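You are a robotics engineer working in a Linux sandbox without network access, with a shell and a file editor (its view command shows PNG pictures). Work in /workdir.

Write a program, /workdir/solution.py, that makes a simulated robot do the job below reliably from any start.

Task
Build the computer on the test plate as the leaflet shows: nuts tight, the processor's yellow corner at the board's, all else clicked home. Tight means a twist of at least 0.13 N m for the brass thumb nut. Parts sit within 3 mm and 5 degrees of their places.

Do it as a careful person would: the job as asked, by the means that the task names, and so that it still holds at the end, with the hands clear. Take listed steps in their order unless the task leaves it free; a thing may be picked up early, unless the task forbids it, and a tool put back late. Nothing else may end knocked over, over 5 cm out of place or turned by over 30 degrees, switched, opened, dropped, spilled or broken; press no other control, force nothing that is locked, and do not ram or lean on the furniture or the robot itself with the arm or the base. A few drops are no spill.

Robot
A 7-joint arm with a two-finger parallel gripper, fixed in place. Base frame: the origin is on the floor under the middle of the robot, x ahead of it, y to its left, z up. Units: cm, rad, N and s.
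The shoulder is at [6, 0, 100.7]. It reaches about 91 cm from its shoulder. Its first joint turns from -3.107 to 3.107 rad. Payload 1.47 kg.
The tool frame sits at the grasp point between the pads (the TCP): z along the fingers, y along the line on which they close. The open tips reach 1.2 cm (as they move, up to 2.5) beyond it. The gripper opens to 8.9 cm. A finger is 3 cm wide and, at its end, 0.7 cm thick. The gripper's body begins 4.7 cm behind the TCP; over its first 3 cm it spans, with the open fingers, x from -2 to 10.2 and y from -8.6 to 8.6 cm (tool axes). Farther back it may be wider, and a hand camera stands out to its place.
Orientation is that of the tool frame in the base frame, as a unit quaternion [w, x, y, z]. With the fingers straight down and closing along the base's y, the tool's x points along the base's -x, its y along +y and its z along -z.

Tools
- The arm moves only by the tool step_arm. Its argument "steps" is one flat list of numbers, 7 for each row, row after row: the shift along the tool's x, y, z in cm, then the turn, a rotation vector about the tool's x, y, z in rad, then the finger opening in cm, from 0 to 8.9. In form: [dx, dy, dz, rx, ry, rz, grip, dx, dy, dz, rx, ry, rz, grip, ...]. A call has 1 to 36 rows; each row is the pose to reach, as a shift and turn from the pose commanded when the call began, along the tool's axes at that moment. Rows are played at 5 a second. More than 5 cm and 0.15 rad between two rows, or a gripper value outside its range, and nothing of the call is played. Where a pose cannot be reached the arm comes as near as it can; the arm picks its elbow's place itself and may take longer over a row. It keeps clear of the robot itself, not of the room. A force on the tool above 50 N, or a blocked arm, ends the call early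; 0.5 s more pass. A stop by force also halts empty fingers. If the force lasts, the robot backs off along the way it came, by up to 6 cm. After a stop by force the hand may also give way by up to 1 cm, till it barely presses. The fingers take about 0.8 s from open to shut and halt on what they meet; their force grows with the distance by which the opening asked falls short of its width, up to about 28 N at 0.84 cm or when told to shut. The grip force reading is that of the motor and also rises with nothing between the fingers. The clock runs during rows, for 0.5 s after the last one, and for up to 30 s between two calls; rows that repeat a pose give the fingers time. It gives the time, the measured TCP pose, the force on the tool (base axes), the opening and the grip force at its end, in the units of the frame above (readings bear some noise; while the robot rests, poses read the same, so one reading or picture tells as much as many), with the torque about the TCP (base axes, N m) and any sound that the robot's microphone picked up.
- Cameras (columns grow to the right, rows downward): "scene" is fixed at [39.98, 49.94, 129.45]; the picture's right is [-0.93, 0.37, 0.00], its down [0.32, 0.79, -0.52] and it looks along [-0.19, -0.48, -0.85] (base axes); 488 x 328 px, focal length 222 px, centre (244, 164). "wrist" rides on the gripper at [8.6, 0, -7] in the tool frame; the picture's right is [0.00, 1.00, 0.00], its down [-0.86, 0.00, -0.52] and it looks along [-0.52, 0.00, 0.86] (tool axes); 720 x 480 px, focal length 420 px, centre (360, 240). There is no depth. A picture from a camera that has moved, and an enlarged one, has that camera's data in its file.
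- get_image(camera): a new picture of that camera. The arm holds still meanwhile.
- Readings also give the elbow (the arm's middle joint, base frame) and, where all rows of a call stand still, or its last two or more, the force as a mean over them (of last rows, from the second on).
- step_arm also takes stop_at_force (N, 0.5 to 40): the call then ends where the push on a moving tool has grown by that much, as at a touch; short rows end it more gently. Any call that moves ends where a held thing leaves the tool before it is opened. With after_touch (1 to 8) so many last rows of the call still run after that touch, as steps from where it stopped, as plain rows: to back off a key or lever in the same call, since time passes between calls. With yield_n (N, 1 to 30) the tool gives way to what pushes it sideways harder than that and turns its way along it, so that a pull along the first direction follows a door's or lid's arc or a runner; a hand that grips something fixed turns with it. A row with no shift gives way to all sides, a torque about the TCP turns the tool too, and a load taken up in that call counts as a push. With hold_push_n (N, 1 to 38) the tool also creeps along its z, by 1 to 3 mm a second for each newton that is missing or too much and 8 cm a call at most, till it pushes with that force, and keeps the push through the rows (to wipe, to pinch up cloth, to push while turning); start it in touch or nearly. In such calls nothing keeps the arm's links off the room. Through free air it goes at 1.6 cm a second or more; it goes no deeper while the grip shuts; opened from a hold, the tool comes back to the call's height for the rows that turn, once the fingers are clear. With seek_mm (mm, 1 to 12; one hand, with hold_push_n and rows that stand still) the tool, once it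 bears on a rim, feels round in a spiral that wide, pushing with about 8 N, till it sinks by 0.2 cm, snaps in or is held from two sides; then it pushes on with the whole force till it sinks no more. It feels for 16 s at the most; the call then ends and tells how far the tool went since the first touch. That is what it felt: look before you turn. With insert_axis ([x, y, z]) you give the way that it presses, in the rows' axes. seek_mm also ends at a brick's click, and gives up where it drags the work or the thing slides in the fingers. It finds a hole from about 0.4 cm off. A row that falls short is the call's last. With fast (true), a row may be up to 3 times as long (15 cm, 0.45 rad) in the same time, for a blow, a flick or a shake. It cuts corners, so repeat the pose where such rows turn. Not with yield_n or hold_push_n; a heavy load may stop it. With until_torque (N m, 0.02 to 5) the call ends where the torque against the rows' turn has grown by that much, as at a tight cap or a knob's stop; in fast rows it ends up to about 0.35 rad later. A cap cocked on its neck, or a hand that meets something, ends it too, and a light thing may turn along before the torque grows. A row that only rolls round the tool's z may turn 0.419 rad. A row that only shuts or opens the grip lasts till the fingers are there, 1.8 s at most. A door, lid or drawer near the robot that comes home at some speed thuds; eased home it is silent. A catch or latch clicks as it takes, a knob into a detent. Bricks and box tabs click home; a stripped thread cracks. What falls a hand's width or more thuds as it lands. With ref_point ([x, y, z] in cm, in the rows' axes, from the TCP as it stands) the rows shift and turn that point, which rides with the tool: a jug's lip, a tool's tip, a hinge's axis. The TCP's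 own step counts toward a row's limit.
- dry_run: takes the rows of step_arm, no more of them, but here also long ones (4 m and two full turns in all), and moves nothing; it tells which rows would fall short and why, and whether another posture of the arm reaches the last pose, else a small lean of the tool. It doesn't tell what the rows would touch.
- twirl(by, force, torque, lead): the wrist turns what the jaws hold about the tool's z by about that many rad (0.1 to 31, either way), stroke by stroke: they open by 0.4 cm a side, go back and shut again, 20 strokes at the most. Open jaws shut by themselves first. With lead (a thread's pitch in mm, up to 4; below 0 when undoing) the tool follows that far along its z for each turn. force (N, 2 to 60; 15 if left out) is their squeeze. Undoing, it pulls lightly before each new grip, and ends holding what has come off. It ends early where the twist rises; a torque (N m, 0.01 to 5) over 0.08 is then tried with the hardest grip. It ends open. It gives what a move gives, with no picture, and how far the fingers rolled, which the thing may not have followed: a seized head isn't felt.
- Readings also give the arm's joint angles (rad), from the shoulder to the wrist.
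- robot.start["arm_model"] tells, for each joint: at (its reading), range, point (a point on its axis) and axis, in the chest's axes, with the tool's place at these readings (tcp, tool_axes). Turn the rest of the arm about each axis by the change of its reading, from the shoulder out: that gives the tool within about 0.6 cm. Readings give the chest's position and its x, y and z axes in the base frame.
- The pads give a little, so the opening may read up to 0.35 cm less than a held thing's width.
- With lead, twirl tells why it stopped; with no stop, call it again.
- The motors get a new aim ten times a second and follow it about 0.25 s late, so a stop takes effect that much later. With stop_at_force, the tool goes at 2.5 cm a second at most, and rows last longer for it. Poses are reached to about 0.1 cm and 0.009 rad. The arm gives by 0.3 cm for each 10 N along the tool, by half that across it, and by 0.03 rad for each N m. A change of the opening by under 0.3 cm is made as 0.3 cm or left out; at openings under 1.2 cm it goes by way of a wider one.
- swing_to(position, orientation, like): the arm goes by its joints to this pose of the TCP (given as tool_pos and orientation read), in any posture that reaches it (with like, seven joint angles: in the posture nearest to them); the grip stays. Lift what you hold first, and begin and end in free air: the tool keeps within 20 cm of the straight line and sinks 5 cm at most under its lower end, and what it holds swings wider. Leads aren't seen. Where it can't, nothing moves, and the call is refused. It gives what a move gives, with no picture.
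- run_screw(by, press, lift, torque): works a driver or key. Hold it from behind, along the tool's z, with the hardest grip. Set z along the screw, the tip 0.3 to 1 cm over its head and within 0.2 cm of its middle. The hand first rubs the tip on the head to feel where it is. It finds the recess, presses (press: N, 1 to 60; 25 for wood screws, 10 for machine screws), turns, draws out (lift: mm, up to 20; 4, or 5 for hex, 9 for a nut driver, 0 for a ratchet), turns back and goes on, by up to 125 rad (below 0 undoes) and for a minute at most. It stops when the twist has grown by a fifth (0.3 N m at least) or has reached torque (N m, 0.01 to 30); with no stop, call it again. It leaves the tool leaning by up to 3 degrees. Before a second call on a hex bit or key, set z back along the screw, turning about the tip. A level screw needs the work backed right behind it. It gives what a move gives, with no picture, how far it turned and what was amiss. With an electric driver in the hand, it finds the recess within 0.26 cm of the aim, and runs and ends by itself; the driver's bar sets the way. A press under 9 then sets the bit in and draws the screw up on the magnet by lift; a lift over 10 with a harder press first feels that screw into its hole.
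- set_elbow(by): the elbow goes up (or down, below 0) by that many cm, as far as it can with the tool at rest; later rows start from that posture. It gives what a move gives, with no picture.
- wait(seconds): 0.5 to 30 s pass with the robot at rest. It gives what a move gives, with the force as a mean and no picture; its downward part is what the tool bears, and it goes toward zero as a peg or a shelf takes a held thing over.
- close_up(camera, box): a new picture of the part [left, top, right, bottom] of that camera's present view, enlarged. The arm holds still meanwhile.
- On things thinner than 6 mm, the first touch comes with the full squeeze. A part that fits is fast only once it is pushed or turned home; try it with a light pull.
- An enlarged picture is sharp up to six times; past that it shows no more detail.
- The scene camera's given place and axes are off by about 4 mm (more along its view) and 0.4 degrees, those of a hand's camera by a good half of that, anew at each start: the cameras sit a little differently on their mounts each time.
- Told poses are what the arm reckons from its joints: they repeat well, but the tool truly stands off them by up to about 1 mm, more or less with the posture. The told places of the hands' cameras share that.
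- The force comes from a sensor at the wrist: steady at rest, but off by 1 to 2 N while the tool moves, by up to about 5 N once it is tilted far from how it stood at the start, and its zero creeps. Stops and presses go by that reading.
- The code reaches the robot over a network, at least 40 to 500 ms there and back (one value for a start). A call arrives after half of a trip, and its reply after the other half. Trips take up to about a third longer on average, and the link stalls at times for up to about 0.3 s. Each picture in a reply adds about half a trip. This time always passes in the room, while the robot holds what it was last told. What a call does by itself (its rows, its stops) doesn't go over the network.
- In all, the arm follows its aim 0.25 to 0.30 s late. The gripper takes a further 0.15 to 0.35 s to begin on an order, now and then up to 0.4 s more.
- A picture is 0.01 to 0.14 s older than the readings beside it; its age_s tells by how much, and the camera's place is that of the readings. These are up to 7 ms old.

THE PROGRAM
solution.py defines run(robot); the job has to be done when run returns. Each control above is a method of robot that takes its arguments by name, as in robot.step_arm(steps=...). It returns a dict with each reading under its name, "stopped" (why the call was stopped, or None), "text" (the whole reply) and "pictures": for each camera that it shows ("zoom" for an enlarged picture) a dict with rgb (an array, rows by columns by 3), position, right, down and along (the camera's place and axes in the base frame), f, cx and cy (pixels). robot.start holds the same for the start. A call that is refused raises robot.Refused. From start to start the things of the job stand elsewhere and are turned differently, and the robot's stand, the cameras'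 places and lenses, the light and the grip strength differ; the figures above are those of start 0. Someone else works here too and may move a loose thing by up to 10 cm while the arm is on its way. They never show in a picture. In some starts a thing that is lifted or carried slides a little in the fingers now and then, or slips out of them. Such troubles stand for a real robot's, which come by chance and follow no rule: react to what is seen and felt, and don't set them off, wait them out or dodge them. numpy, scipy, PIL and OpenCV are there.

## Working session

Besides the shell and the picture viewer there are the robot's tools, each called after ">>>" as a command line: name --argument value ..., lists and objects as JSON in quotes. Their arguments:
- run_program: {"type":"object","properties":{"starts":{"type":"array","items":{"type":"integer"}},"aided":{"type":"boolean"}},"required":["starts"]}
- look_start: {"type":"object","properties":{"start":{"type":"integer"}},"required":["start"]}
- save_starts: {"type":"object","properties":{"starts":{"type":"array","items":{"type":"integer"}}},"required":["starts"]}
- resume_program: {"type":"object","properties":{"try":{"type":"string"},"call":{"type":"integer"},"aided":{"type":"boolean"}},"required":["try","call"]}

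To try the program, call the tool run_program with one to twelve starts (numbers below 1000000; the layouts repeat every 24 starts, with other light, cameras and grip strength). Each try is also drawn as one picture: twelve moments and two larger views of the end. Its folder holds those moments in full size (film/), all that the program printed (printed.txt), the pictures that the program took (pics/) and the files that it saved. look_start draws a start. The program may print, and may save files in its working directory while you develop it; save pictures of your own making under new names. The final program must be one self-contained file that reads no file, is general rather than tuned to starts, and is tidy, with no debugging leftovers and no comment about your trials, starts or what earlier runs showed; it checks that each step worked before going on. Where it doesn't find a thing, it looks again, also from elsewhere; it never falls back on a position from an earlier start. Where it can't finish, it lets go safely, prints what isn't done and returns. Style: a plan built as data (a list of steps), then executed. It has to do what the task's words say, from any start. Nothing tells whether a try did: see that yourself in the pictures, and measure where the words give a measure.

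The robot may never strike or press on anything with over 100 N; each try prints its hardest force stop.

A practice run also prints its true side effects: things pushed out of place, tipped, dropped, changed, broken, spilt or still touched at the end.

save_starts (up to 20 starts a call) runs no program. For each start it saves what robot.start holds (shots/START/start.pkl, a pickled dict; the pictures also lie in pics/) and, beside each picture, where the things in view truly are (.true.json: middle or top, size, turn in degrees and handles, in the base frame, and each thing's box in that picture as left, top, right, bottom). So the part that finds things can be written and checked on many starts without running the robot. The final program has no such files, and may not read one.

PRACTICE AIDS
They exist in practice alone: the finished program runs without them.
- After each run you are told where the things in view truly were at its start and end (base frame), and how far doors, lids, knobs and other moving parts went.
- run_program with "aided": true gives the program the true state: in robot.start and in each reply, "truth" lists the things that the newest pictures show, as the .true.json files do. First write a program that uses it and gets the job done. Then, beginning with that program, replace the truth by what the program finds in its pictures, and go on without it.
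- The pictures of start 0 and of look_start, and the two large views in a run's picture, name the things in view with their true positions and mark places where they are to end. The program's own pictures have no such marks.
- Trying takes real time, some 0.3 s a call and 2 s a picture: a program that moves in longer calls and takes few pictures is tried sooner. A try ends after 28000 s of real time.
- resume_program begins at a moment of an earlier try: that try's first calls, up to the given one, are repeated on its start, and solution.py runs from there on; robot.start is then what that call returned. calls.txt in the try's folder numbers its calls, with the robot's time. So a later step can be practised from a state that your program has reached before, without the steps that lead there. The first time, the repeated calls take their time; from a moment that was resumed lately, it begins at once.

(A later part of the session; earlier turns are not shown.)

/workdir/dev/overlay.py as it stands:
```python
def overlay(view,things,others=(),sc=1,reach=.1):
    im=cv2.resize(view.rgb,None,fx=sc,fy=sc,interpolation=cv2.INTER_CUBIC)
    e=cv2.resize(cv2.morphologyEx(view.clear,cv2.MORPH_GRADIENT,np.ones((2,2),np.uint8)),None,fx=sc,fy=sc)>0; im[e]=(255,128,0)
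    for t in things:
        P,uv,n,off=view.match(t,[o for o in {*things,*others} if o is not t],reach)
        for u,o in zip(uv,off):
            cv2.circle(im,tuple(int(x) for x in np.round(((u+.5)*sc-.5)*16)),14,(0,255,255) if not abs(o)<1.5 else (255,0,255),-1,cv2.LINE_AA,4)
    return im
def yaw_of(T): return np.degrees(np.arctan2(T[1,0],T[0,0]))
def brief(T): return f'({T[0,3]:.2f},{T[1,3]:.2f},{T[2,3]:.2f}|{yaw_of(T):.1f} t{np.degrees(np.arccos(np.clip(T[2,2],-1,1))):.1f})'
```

```bash
cd /workdir/dev; cat src/70*; cat wrap.py; cat build.py
```

```text
# ------------------------------------------------------------------ the job

# A part, what it goes on, its seat there, how far above the seat it can first touch, and how it is fixed.
Step = namedtuple("Step", "part host seat rim fasten")

HELD = (0.06, 0.03, 0.25, 0.005, 0.015, 0.005)   # doubt about a part in the fingers, in the tool's axes
SAGGING = (0.1, 0.1, 0.25, 0.03, 0.03, 0.01)     # the same for the board, which is held off its middle
THREAD, PITCH, TIGHT = 0.49, 0.07, 0.15          # a nut's travel, its travel per turn, its twist in N m
PUSH = 33                                        # newtons that any part needs at most to click home
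TRIES = 6


class Job:
    def __init__(self, robot):
        self.arm = Arm(robot)
        self.bench = Bench(self.arm)
        self.done, self.move, self.failed = [], None, []

    def carry_out(self):
        try:
            if not self.bench.things:
                self.bench.explore()
                keep(self)
            for step in PLAN[len(self.done):]:
                self.attempt(step)
                self.done.append(step.part)
                keep(self)
        except Trouble as trouble:
            trace('GAVE UP', trouble)
            print(f"Stopped: {trouble}. Not done:", ", ".join(step.part for step in PLAN[len(self.done):]))
        self.bench.look_at(self.bench.things["motherboard"].centre, 32)
        show('end', self.bench.view(), [self.bench.things["motherboard"]])

    def attempt(self, step):
        self.failed = []
        for _ in range(TRIES):
            try:
                if self.advance(step):
                    return
            except Trouble as trouble:
                trace('TROUBLE', step.part, trouble)
                show('trouble', self.bench.view(), [self.bench.things[step.part]])
                self.failed += [self.move.grasp] if self.move else []
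                self.back_off()
        raise Trouble(f"the {step.part} could not be fitted")

    def back_off(self):
        """Frees the hand after a mishap: what is still held and comes away stays in the fingers."""
        arm = self.arm
        for part in self.bench.held():
            if abs(arm.gap - self.move.grasp.width) < 0.4 and not arm.probe(1.5 * Z, 8):
                return
            part.put_on(None)
            part.pose = pose((self.bench.level - part.pose[2, 3]) * Z) @ part.pose
            self.bench.fallen.add(part.name)
        if arm.grip < arm.gap - 0.3:
            arm.set_grip(min(arm.gap + 1, 8.9))
        arm.probe(3 * Z, 8, pace=0.5)

    def advance(self, step):
        """Moves a part to its seat, or to a stop on the way there; tells whether it is fitted."""
        bench = self.bench
        if not bench.held():
            if step.part == "motherboard":
                bench.find(step.host)
            part = bench.find(step.part)
            goal = bench.things[step.host].pose @ step.seat
            self.move = plan_move(part, goal, self.stops(part, goal), bench.terrain(part), self.failed)
            trace('move', to_polar(self.move.source @ self.move.grasp.frame), to_polar(self.move.target @ self.move.grasp.frame), self.move.grasp.width, self.move.final, self.move.stroke)
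            self.seat = inverse(bench.things[step.host].pose) @ self.move.target
            self.take(part)
        part, host = bench.things[step.part], bench.things[step.host]
        if self.move.final or part.shape is BOARD:
            self.line_up(part, host, self.seat, step.rim)
            step.fasten(self, part, host, self.seat)
        else:
            self.set_down(part)
        return self.move.final

    def stops(self, part, goal):
        """Poses in which a part can be left for a while."""
        if part.shape is BOARD:
            return [goal @ at(yaw=np.pi)]
        if part.shape in (MEMORY, DONGLE, CARD, CELL):
            return []
        return [pose(spot) @ at(yaw=yaw) @ part.shape.resting(up)
                for spot in self.bench.free_spots(part.centre) for up in part.shape.rests
                for yaw in np.arange(0, 2 * np.pi / (part.shape.symmetry if up @ Z else 1) - 0.01, np.pi / 6)]

    def take(self, part):
        arm, bench, grasp = self.arm, self.bench, self.move.grasp
        part.pose = self.move.source
        tool = part.pose @ grasp.frame
        if np.ptp(place(part.pose, part.shape.outline)[:, 2]) < 0.5:
            part.pose = pose(Z * bench.feel(place(part.pose, part.shape.feel), 0.5, [pose(axes=tool[:3, :3])])) @ part.pose
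        bench.travel(pulled_in(tool @ pose(-5 * Z)), grasp.opened)
        if bench.refit(part, [bench.view()], 0.6, LYING) < SEEN:
            raise Trouble(f"the {part.name} is no longer where it was")
        if part.shape.symmetry == ROUND:
            part.pose = pose(part.pose[:3, 3], self.move.source[:3, :3])
        tool = part.pose @ grasp.frame
        bench.travel(pose((grasp.depth + 0.4) * Z) @ tool)
        if arm.probe((tool - arm.aim)[:3, 3], 4, pace=0.3):
            trace('early touch', (arm.pose - tool)[:3, 3], arm.force)
            if arm.pose[2, 3] - tool[2, 3] > 0.3 * grasp.depth:
                raise Trouble(f"the fingers met something on their way round the {part.name}")
        arm.set_grip(0)
        trace('grip', arm.gap, grasp.width, (tool - arm.pose)[:3, 3], arm.force)
        if not -0.4 < arm.gap - grasp.width < 0.2:
            raise Trouble(f"the {part.name} is not between the fingers as it should be")
        miss = inverse(arm.pose) @ tool
        part.host, part.offset = arm, pose(miss[:3, 3] * (1, 0, 1)) @ spin(turn_of(miss) * Y) @ inverse(grasp.frame)
        if arm.probe(1.3 * Z, 12, pace=0.3):
            raise Trouble(f"the {part.name} does not come up")

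    def find_in_hand(self, part, view, gripped):
        """Sees how far a part has slid down in the fingers since it was gripped."""
        tool, trials = self.arm.pose, []
        for slide in np.arange(0, self.move.grasp.depth, 0.3):
            part.offset = pose(slide * Z) @ gripped
            share = fit([part], [view], [SAGGING if part.shape is BOARD else HELD], 0.3, axes=tool[:3, :3])[0]
            trials.append((share + search(part.shape, part.pose, [view], 0, 0, 0.08)[0] - 0.05 * slide, share, part.offset))
        _, share, part.offset = max(trials, key=lambda trial: trial[0])
        trace('held', part.name, share, place(part.offset, part.shape.mark.centre) - place(gripped, part.shape.mark.centre), turn_of(part.offset @ inverse(gripped)) * 1000, self.arm.gap, np.array([t[0] for t in trials]))
        show('hover', view, [part], list(self.bench.things.values()))

    def line_up(self, part, host, seat, rim):
        """Brings the held part just over its seat, going by pictures that show both."""
        arm, bench, gripped = self.arm, self.bench, part.offset

        def hovering(height):
            return pose((rim + height) * Z) @ host.pose @ seat @ inverse(part.offset)

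        bench.travel(pulled_in(hovering(2)))
        view = bench.view()
        if part.shape is not BOARD and not bench.confirm(host, view):
            bench.find(host.name)
            bench.travel(pulled_in(hovering(2)))
            view = bench.view()
        self.find_in_hand(part, view, gripped)
        arm.glide(hovering(0.9))
        view = bench.view()
        self.find_in_hand(part, view, gripped)
        if part.shape is not BOARD:
            bench.confirm(host, view)
        arm.play(arm.line(hovering(0.3), 0.5), stop_at_force=4)

    def height(self, part, host, seat):
        return (inverse(host.pose @ seat) @ part.pose)[2, 3]

    def lower(self, part, host, seat, force=3):
        """Lowers the held part till it touches; gives how far above its seat that is."""
        touched = self.arm.probe(-(self.height(part, host, seat) + 0.3 + force * GIVE_ALONG) * Z, force, pace=0.1)
        self.arm.rest()
        trace('lowered', touched, (inverse(host.pose @ seat) @ part.pose)[:3, 3], self.arm.force)
        if not touched:
            raise Trouble(f"the {part.name} touched nothing")
        return self.height(part, host, seat)

    def release(self, part, host):
        self.arm.set_grip(self.move.grasp.opened)
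        part.put_on(host)
        self.arm.glide(pose((self.move.grasp.depth + 0.6) * Z) @ self.arm.aim, 0.6)

    def set_down(self, part):
        tool = self.move.target @ inverse(part.offset)
        self.bench.travel(pose(0.8 * Z) @ tool)
        self.arm.probe(-1.4 * Z, 3, pace=0.1)
        self.release(part, None)

    def check_seat(self, part, host, seat):
        """Looks whether the part sits in its place."""
        arm, bench = self.arm, self.bench
        bench.travel(pulled_in(arm.aim @ pose(-4 * Z)), max(arm.grip, 5))
        view = bench.view()
        part.pose = host.pose @ seat
        bench.confirm(host, view)
        quality = bench.refit(part, [view], 0.4, LYING)
        miss = inverse(seat) @ part.offset
        trace('SEATED', part.name, quality, miss[:3, 3], turn_of(miss), arm.snaps)
        part.pose = host.pose @ seat

    def lay_board(self, board, plate, seat):
        if self.lower(board, plate, seat) > 0.25:
            self.lower(board, plate, seat, 8)
        self.release(board, None)
        board.pose = plate.pose @ seat
        views = [self.bench.look_at(board.centre, 30, roll) for roll in (-0.8, 0.8)]
        self.bench.refit(board, views, 1, FREE_HEIGHT)
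        self.bench.refit(plate, views, 1)
        miss = inverse(plate.pose @ seat) @ board.pose
        trace('SEATED board', miss[:3, 3], turn_of(miss))
        if np.linalg.norm(miss[:3, 3]) > 0.3:
            raise Trouble("the motherboard is not down on the studs")
        board.pose = pose(-miss[2, 3] * Z) @ board.pose
        if self.move.final:
            plate.host, plate.offset = board, inverse(seat)

    def lay_in(self, part, host, seat):
        self.lower(part, host, seat)
        self.release(part, host)
        self.check_seat(part, host, seat)

    def press_in(self, part, host, seat):
        self.lower(part, host, seat)
        self.release(part, host)
        self.press(part, host, seat)
        self.check_seat(part, host, seat)

    def bear_down(self, travel):
        """Pushes straight down, allowing for the way the arm gives."""
        arm = self.arm
        axis = arm.pose[:3, 2]
        give = GIVE_ACROSS * Z + (GIVE_ALONG - GIVE_ACROSS) * axis * axis[2]
        arm.probe(-travel * Z - 1.3 * PUSH * give, PUSH, pace=0.12)
        trace('pushed', bool(arm.stopped), arm.force, arm.snaps)
        self.ease_off()

    def ease_off(self):
        arm = self.arm
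        arm.rest()
        if np.linalg.norm(arm.force) > 5:
            axis = arm.pose[:3, 2]
            give = GIVE_ACROSS * arm.force + (GIVE_ALONG - GIVE_ACROSS) * axis * (axis @ arm.force)
            arm.glide(pose(0.85 * give) @ arm.aim, 0.3)
            trace('eased', arm.force)

    def seek(self, force):
        self.arm.rest(8, hold_push_n=force, seek_mm=3, insert_axis=(-self.arm.aim[2, :3]).tolist())
        trace('seek', self.arm.stopped, self.arm.force)
        self.ease_off()

    def press(self, part, host, seat):
        self.bench.come_over(place(host.pose @ seat, part.shape.feel), self.height(part, host, seat) + 0.6)
        self.arm.probe(-2 * Z, 3)
        self.bear_down(0.3)
        self.arm.glide(pose(1.5 * Z) @ self.arm.aim)

    def push_in(self, part, host, seat):
        arm, snaps = self.arm, self.arm.snaps
        self.lower(part, host, seat)
        for _ in range(2):
            if arm.snaps == snaps:
                self.seek(PUSH)
                trace('after seek', (inverse(host.pose @ seat) @ part.pose)[:3, 3], arm.snaps - snaps)
        if arm.snaps == snaps and self.height(part, host, seat) > 0.3:
            raise Trouble(f"the {part.name} did not go in")
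        self.release(part, host)
        if arm.snaps == snaps:
            self.press(part, host, seat)
        self.check_seat(part, host, seat)

    def screw_on(self, nut, board, seat):
        arm, move = self.arm, self.move
        self.lower(nut, board, seat)
        self.seek(6)
        trace('after seek', (inverse(board.pose @ seat) @ nut.pose)[:3, 3], arm.force)
        if abs(self.height(nut, board, seat) - THREAD) > 0.28:
            raise Trouble(f"the {nut.name} did not slip onto its stud")
        start, axis, total, stalls = arm.pose, nut.pose[:3, 3], 0, 0
        while True:
            arm.set_grip(0)
            if stalls:
                angle = self.turn(axis, -0.6, pace=0.08, until_torque=TIGHT)
            else:
                angle = self.turn(axis, -move.stroke, push=0.08 * (total < 7), until_torque=TIGHT)
            stalls, total = (stalls + 1) * ("torque" in (arm.stopped or "")), total - angle
            trace('stroke', angle, total, stalls, arm.force, arm.torque, arm.gap)
            if stalls == (2 if total > 5 * THREAD / PITCH else 4):
                break
            if total > 10 * THREAD / PITCH:
                raise Trouble(f"the {nut.name} turns without getting tight")
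            arm.set_grip(move.grasp.opened)
            self.turn(axis, -angle, end=pose(-min(total * PITCH / (2 * np.pi), THREAD) * Z) @ start)
        self.release(nut, board)
        self.check_seat(nut, board, seat)

    def turn(self, axis, angle, pace=0.4, push=0.0, end=None, **options):
        """Turns the hand about an upright axis, following the thread down; gives the angle reached."""
        arm = self.arm
        start, upright = arm.aim, arm.aim[2, 2] < -0.9995
        angles = angle * spaced(angle, pace if upright else min(pace, 0.14))[1:]
        tools = [pose((min(a, 0) * PITCH / (2 * np.pi) - push) * Z) @ turned(start, a * Z, axis) for a in angles]
        arm.play(tools + [end] * (end is not None), fast=bool(upright), **options)
        return angle / 2 + wrap(np.arctan2(*(arm.pose @ inverse(start))[1::-1, 0]) - angle / 2)


PLAN = [
    Step("motherboard", "test plate", at(z=BOARD_LEVEL), 1.0, Job.lay_board),
    *[Step(name, "motherboard", at(x, y), STUD_TOP - BOARD_LEVEL, Job.screw_on)
      for name, (x, y) in zip(LOOSE_PARTS, STUDS)],
    Step("processor", "motherboard", at(0.5, 2, 0.36), 0.2, Job.lay_in),
    Step("coin cell", "motherboard", at(6, -1.3, 0.4), 0.2, Job.press_in),
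    Step("heat sink", "motherboard", at(0.5, 2, 0.8), 0.95, Job.push_in),
    Step("fan", "motherboard", at(0.5, 2, 3.4), 0.45, Job.push_in),
    Step("second memory module", "motherboard", at(0, -4.3, 0.22), 0.95, Job.push_in),
    Step("first memory module", "motherboard", at(0, -6.8, 0.22), 0.95, Job.push_in),
    Step("dongle", "motherboard", at(6.2, 4.8, 0.42), 0.95, Job.push_in),
    Step("power module", "motherboard", at(9.2, 1.5, 0.2), 0.95, Job.push_in),
    Step("graphics card", "motherboard", at(-7.2, 1.2, 0.22), 0.55, Job.push_in),
]


def run(robot):
    Job(robot).carry_out()

# ================= DEV WRAPPER =================
import pickle, time, traceback
np.set_printoptions(precision=2, suppress=True, linewidth=200)
class Proxy:
    def __init__(s, robot):
        s.r=robot; s.n=CALL0; s.Refused=robot.Refused; s.start=robot.start; s.t=0; s.truth={}; s.last=None; s.pics=0
        if 'tool_pos' not in s.start: s.start=robot.wait(seconds=.5); s.n+=1
    def __getattr__(s, name):
        def call(**kw):
            r=getattr(s.r,name)(**kw); s.n+=1; s.t=r.get('time',s.t); s.last=r
            if name=='get_image': s.seen=r.get('truth',[]); s.pics+=1
            else:
                ex=[l[:160] for l in r['text'].split('\n') if l and not l.startswith(('chest','elbow','joint','time','tool_pos','orient','ft_','wrist_','finger_','grasp_','mean'))]
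                o={k:v for k,v in kw.items() if k not in('steps','position','orientation','like')}
                CALLS.write(f"{s.n} {s.t} {name} n={len(kw.get('steps',[]))//7} {o} p={r['tool_pos']} F={r.get('mean force',r['ft_force'])} T={r['wrist_torque']} g={r['finger_gap']}/{r['grasp_force']} q={np.array(r['joint angles'])} {ex}\n"); CALLS.flush()
                if any(('heard' in e or 'short' in e or 'left' in e) for e in ex): trace('   !',[e[:110] for e in ex])
            return r
        return call
def trace(*a):
    LOG.write(f'[{PX.n} {PX.t:.0f}] '+' '.join(f'{x:.3f}' if isinstance(x,(float,np.floating)) else brief(x) if getattr(x,'shape',0)==(4,4) else str(x) for x in a)+'\n'); LOG.flush()
TRUE={'plate':'test plate','board':'motherboard','nut':'thumb nut','processor':'processor','cell':'coin cell','sink':'heat sink','fan':'processor fan','memory':'memory','dongle':'dongle','power':'power module','card':'graphics'}
def truth_of(t):
    k=[v for k,v in TRUE.items() if k in t.name]
    c=place(t.pose,(t.shape.outline.min(0)+t.shape.outline.max(0))/2)
    L=[x for x in getattr(PX,'seen',[]) if k and (x['name'].endswith(k[-1]) or k[-1] in('memory','graphics') and k[-1] in x['name'])]
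    if not L: return ''
    x=min(L,key=lambda x:np.linalg.norm(np.array(x['centre'])-c))
    return f" true-est={np.array(x['centre'])-c} yaw={x.get('yaw')} tilt={x.get('tilt')}"
def show(tag,view,things,others=()):
    cv2.imwrite(f'v{PX.n:04d}_{tag}.jpg',overlay(view,things,others)[...,::-1],[cv2.IMWRITE_JPEG_QUALITY,88])
    for t in things: trace('   see',tag,t.name,t.pose,truth_of(t))
def keep(job):
    S=dict(level=job.bench.level,mount=job.bench.mount,clutter=job.bench.clutter.astype(np.float16),done=job.done,grip=job.arm.grip,
           things=[(t.name,[k for k,v in globals().items() if v is t.shape][0],t.pose,t.host.name if isinstance(t.host,Thing) else None) for t in job.bench.things.values()])
    import gzip; pickle.dump(S,gzip.open(f'state{PX.n:04d}.pkl','wb',1)); trace('STATE',PX.n,len(job.done))
def restore(job,path):
    import gzip; S=pickle.load(gzip.open(path)); b=job.bench; b.level=S['level']; b.mount[:]=S['mount']; b.clutter=S['clutter'].astype(np.float32); job.done=S['done']; job.arm.grip=S['grip']
    for n,sh,p,h in S['things']: b.things[n]=Thing(n,globals()[sh],p)
    for n,sh,p,h in S['things']:
        if h: b.things[n].put_on(b.things[h])
real_run=globals().get('run')
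def run(robot):
    global PX,LOG,CALLS
    LOG=open('log.txt','w'); CALLS=open('mycalls.txt','w'); PX=Proxy(robot); t0=time.process_time()
    try: main(PX)
    except Exception: trace(traceback.format_exc()); print(traceback.format_exc()[-700:])
    import resource; trace('END cpu',time.process_time()-t0,'pics',PX.pics,'MB',resource.getrusage(0).ru_maxrss//1024); print('end',PX.t)
def main(robot): real_run(robot)
"""build.py final | dev [extra.py] [resume=RUN:CALL]"""
import sys,glob,re
src=''.join(open(f).read() for f in sorted(glob.glob('/workdir/dev/src/*.py')))
if sys.argv[1]=='final':
    out=''.join(l for l in src.splitlines(True) if not re.match(r'\s*(trace|show|keep)\(',l))
else:
    out=src+open('/workdir/dev/overlay.py').read()+'CALL0=0\n'+open('/workdir/dev/wrap.py').read()
    for a in sys.argv[2:]:
        if a.startswith('resume='):
            run,call=a[7:].split(':'); d=sorted(glob.glob(f'/workdir/runs/{run}*'))[-1]
            out+=f'CALL0={call}\nSTATE="{d}/state{int(call):04d}.pkl"\ndef main(robot):\n    job=Job(robot); restore(job,STATE); job.carry_out()\n'
        else: out+=open('/workdir/dev/'+a).read()
compile(out,'s','exec'); open('/workdir/solution.py','w').write(out); print(len(out.splitlines()),'lines')
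```

```bash
cd /workdir/dev; cat x4.py; cat x3.py; cat drops.py dropcrop.py lib.py ed.py vm.py overlay.py; ls /workdir/runs | tail -20
```

```text
import json
def oblique(b,point,distance,roll,tilt):
    frame=hand(bearing(point)+roll,tilt)
    tool=pose(point-place(frame@CAMERA,distance*unit(Z-0.15*Y)))@frame
    if not np.isfinite(strain(tool)): return False
    b.travel(tool,grip=0); b.view(); return True
def main(robot):
    job=Job(robot); b=job.bench; arm=job.arm
    b.explore(); job.attempt(PLAN[0]); job.done.append(PLAN[0].part); keep(job)
    rec=[]
    for name,count in [('graphics card',10),('first memory module',7),('second memory module',7),('dongle',7),('coin cell',6),('processor',5)]:
        step=[s for s in PLAN if s.part==name][0]
        part=b.find(name); goal=b.things[step.host].pose@step.seat; before=part.pose
        try:
            job.move=plan_move(part,goal,job.stops(part,goal),b.terrain(part),[])
            job.take(part); low=pose(-1.3*Z)@arm.aim; gripped=part.offset
            for k in range(count):
                a=to_polar(arm.aim); t=to_polar(pulled_in(pose(8*Z)@arm.aim)); arm.follow(np.array([a,t]),2)
                arm.rest(8); trace('LIFT',name,k,arm.gap)
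                job.find_in_hand(part,b.view(),gripped)
                slid=(part.offset-gripped)[2,3]
                arm.follow(np.array([t,to_polar(pose((1.3+max(slid,0))*Z)@low)]),2)
                arm.probe(-(1.35+max(slid,0))*Z,3,pace=.3)
                arm.set_grip(job.move.grasp.opened); arm.glide(low); part.offset=gripped
                if k==count-1: break
                arm.set_grip(0)
                if arm.probe(1.3*Z,12,pace=.3): raise Trouble('early')
            part.put_on(None); part.pose=before; arm.glide(pose(2.5*Z)@arm.aim)
        except Trouble as t:
            trace('TROUBLE',name,t,arm.pose[2,3]-(before@job.move.grasp.frame)[2,3]); part.put_on(None); part.pose=before
            arm.probe(3*Z,8,pace=.5); pics=[]
            for roll,d,tilt in ((-1.2,27,.3),(1.2,27,.3),(0,25,.8),(0,25,.55)):
                if oblique(b,part.centre,d,roll,tilt): pics.append(dict(n=PX.n,tcp=arm.pose[:3,3].tolist(),gap=arm.gap,truth=PX.seen))
            trace('DROPPED',name,before,truth_of(part)); keep(job)
            rec.append(dict(name=name,pics=pics)); json.dump(rec,open('drops.json','w'))
    keep(job)
import json
def main(robot):
    job=Job(robot); b=job.bench; arm=job.arm
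    b.explore(); job.attempt(PLAN[0]); job.done.append(PLAN[0].part); keep(job)
    rec=[]; rng=np.random.default_rng(int(robot.start['joint angles'][0]*1000)%997)
    names=['coin cell','processor','dongle','first memory module','second memory module','graphics card','first nut','second nut','third nut','power module','heat sink','fan']
    for name in names:
        step=[s for s in PLAN if s.part==name][0]
        try:
            part=b.find(name); goal=b.things[step.host].pose@step.seat
            job.move=plan_move(part,goal,job.stops(part,goal),b.terrain(part),[])
            before=part.pose; job.take(part)
            arm.glide(pose(Z*rng.uniform(1.5,3))@arm.aim)
            arm.grip=min(arm.gap+1.2,8.9); arm.play([pose(Z*z)@arm.aim for z in (.6,1.5,3,4.5,6)])
            part.put_on(None); part.pose=before
            pics=[]
            for roll,d in ((-.9,30),(.9,30),(0,22)):
                b.look_at(part.centre,d,roll); pics.append(dict(n=PX.n,tcp=arm.pose[:3,3].tolist(),gap=arm.gap,truth=PX.seen))
            trace('DROPPED',name,before,truth_of(part))
            rec.append(dict(name=name,pics=pics)); json.dump(rec,open('drops.json','w'))
        except Trouble as t:
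            trace('TROUBLE',name,t); job.back_off()
            for p in b.held(): arm.set_grip(min(arm.gap+1.2,8.9)); p.put_on(None)
    keep(job)
import json,glob
def picmap(r):
    ns=[int(l.split()[0]) for l in open(r+'/calls.txt') if 'get_image' in l]
    return dict(zip(ns,sorted(glob.glob(r+'/pics/*_wrist.png'))[1:]))
from lib import *
from drops import *
import gzip
from PIL import Image
KEY={'coin cell':'coin cell','processor':'processor','dongle':'purple licence dongle','first memory module':'red memory module','second memory module':'red memory module','graphics card':'blue graphics card','first nut':'brass thumb nut','second nut':'brass thumb nut','third nut':'brass thumb nut','power module':'yellow power module','heat sink':'heat sink','fan':'processor fan'}
def load_pic(f):
    p=json.load(open(f[:-4]+'.json')); p['rgb']=np.array(Image.open(f).convert('RGB')); return p
def state(r,k=0): return pickle.load(gzip.open(sorted(glob.glob(r+'/state*.pkl'))[k]))
def case(s,name,run='025'):
    r=f'/workdir/runs/{run}_start{s}'; S=state(r); pm=picmap(r)
    rec=[x for x in json.load(open(r+'/drops.json')) if x['name']==name][0]
    V=[View(load_pic(pm[p['n']]),p['tcp'],p['gap'],S['mount']) for p in rec['pics']]
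    p0=[p for n,sh,p,h in S['things'] if n==name][0]
    T=[t for p in rec['pics'] for t in p['truth'] if t['name']==KEY[name]]
    t=min(T,key=lambda t:np.linalg.norm(np.array(t['centre'])-p0[:3,3]))
    return V,t,S
def crop(v,c,half,S):
    u,d=v.project(np.array(c,float)); w=half*v.f/d; k=S/(2*w)
    M=np.array([[k,0,S/2-k*u[0]],[0,k,S/2-k*u[1]]]); return cv2.warpAffine(v.rgb,M,(S,S),flags=cv2.INTER_CUBIC)
if __name__=='__main__':
    rows=[]
    for k in (0,1,2):
        rows.append(np.hstack([crop(case(s,'coin cell')[0][k],case(s,'coin cell')[1]['centre'],2.2,200) for s in (4,9,11,12,18)]+[crop(case(s,'processor')[0][k],case(s,'processor')[1]['centre'],3,200) for s in (12,)]))
    rows.append(np.hstack([crop(case(s,n)[0][2],case(s,n)[1]['centre'],h,400) for s,n,h in ((18,'graphics card',7),(11,'second memory module',7.5),(9,'dongle',3))]))
    Image.fromarray((255*(np.vstack(rows)/255)**.75).astype(np.uint8)).save('/workdir/view/a.png')
    print(case(18,'graphics card')[1]); print(case(18,'coin cell')[1])
"""loads src/*.py into one namespace for offline tests"""
import glob,sys,time
from data import *
for f in sorted(glob.glob('/workdir/dev/src/*.py')): exec(compile(open(f).read(),f,'exec'))
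def trace(*a,**k): pass
def show(*a,**k): pass
exec(open('/workdir/dev/overlay.py').read())
def V0(p,m,gap=0):
    ax=np.array([p['right'],p['down'],p['along']]).T
    return View(p,np.array(p['position'])-ax@CAMERA[:3,:3].T@CAMERA[:3,3],gap,m)
def sub(p,*pairs):
    import glob; p=glob.glob('/workdir/dev/src/'+p+'*')[0]; s=open(p).read()
    for a,b in zip(pairs[::2],pairs[1::2]):
        assert a in s,(p,a); s=s.replace(a,b)
    open(p,'w').write(s)
def between(p,a,b,new):
    import glob; p=glob.glob('/workdir/dev/src/'+p+'*')[0]; s=open(p).read()
    i=s.index(a); j=s.index(b,i) if b else len(s); open(p,'w').write(s[:i]+new+s[j:])
import sys,glob
from PIL import Image, ImageDraw
# usage: vm.py cols scale run:n[tag] ...
cols,sc=int(sys.argv[1]),float(sys.argv[2]); fs=[]
for a in sys.argv[3:]:
    if ':' in a: run,a=a.split(':')
    n=''.join(c for c in a if c.isdigit()); tag=a[len(n):]
    fs+=sorted(glob.glob(f'/workdir/runs/{run}/v{int(n):04d}_{tag}*.jpg'))[:1]
w,h=int(720*sc),int(480*sc)
M=Image.new('RGB',(w*cols,h*((len(fs)+cols-1)//cols)))
for i,f in enumerate(fs):
    im=Image.open(f).convert('RGB').resize((w,h),Image.LANCZOS)
    ImageDraw.Draw(im).text((3,3),f[14:-4],fill=(255,255,0)); M.paste(im,(w*(i%cols),h*(i//cols)))
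M.save('/workdir/view/a.png'); print(len(fs),M.size)
def overlay(view,things,others=(),sc=1,reach=.1):
    im=cv2.resize(view.rgb,None,fx=sc,fy=sc,interpolation=cv2.INTER_CUBIC)
    e=cv2.resize(cv2.morphologyEx(view.clear,cv2.MORPH_GRADIENT,np.ones((2,2),np.uint8)),None,fx=sc,fy=sc)>0; im[e]=(255,128,0)
    for t in things:
        P,uv,n,off=view.match(t,[o for o in {*things,*others} if o is not t],reach)
        for u,o in zip(uv,off):
            cv2.circle(im,tuple(int(x) for x in np.round(((u+.5)*sc-.5)*16)),14,(0,255,255) if not abs(o)<1.5 else (255,0,255),-1,cv2.LINE_AA,4)
    return im
def yaw_of(T): return np.degrees(np.arctan2(T[1,0],T[0,0]))
def brief(T): return f'({T[0,3]:.2f},{T[1,3]:.2f},{T[2,3]:.2f}|{yaw_of(T):.1f} t{np.degrees(np.arccos(np.clip(T[2,2],-1,1))):.1f})'
022_start5
023_start2
023_start7
024_start1
024_start17
024_start18
024_start2
024_start23
024_start3
024_start7
024_start8
025_start11
025_start12
025_start18
025_start4
025_start9
026_start0
026_start10
026_start12
026_start3
```

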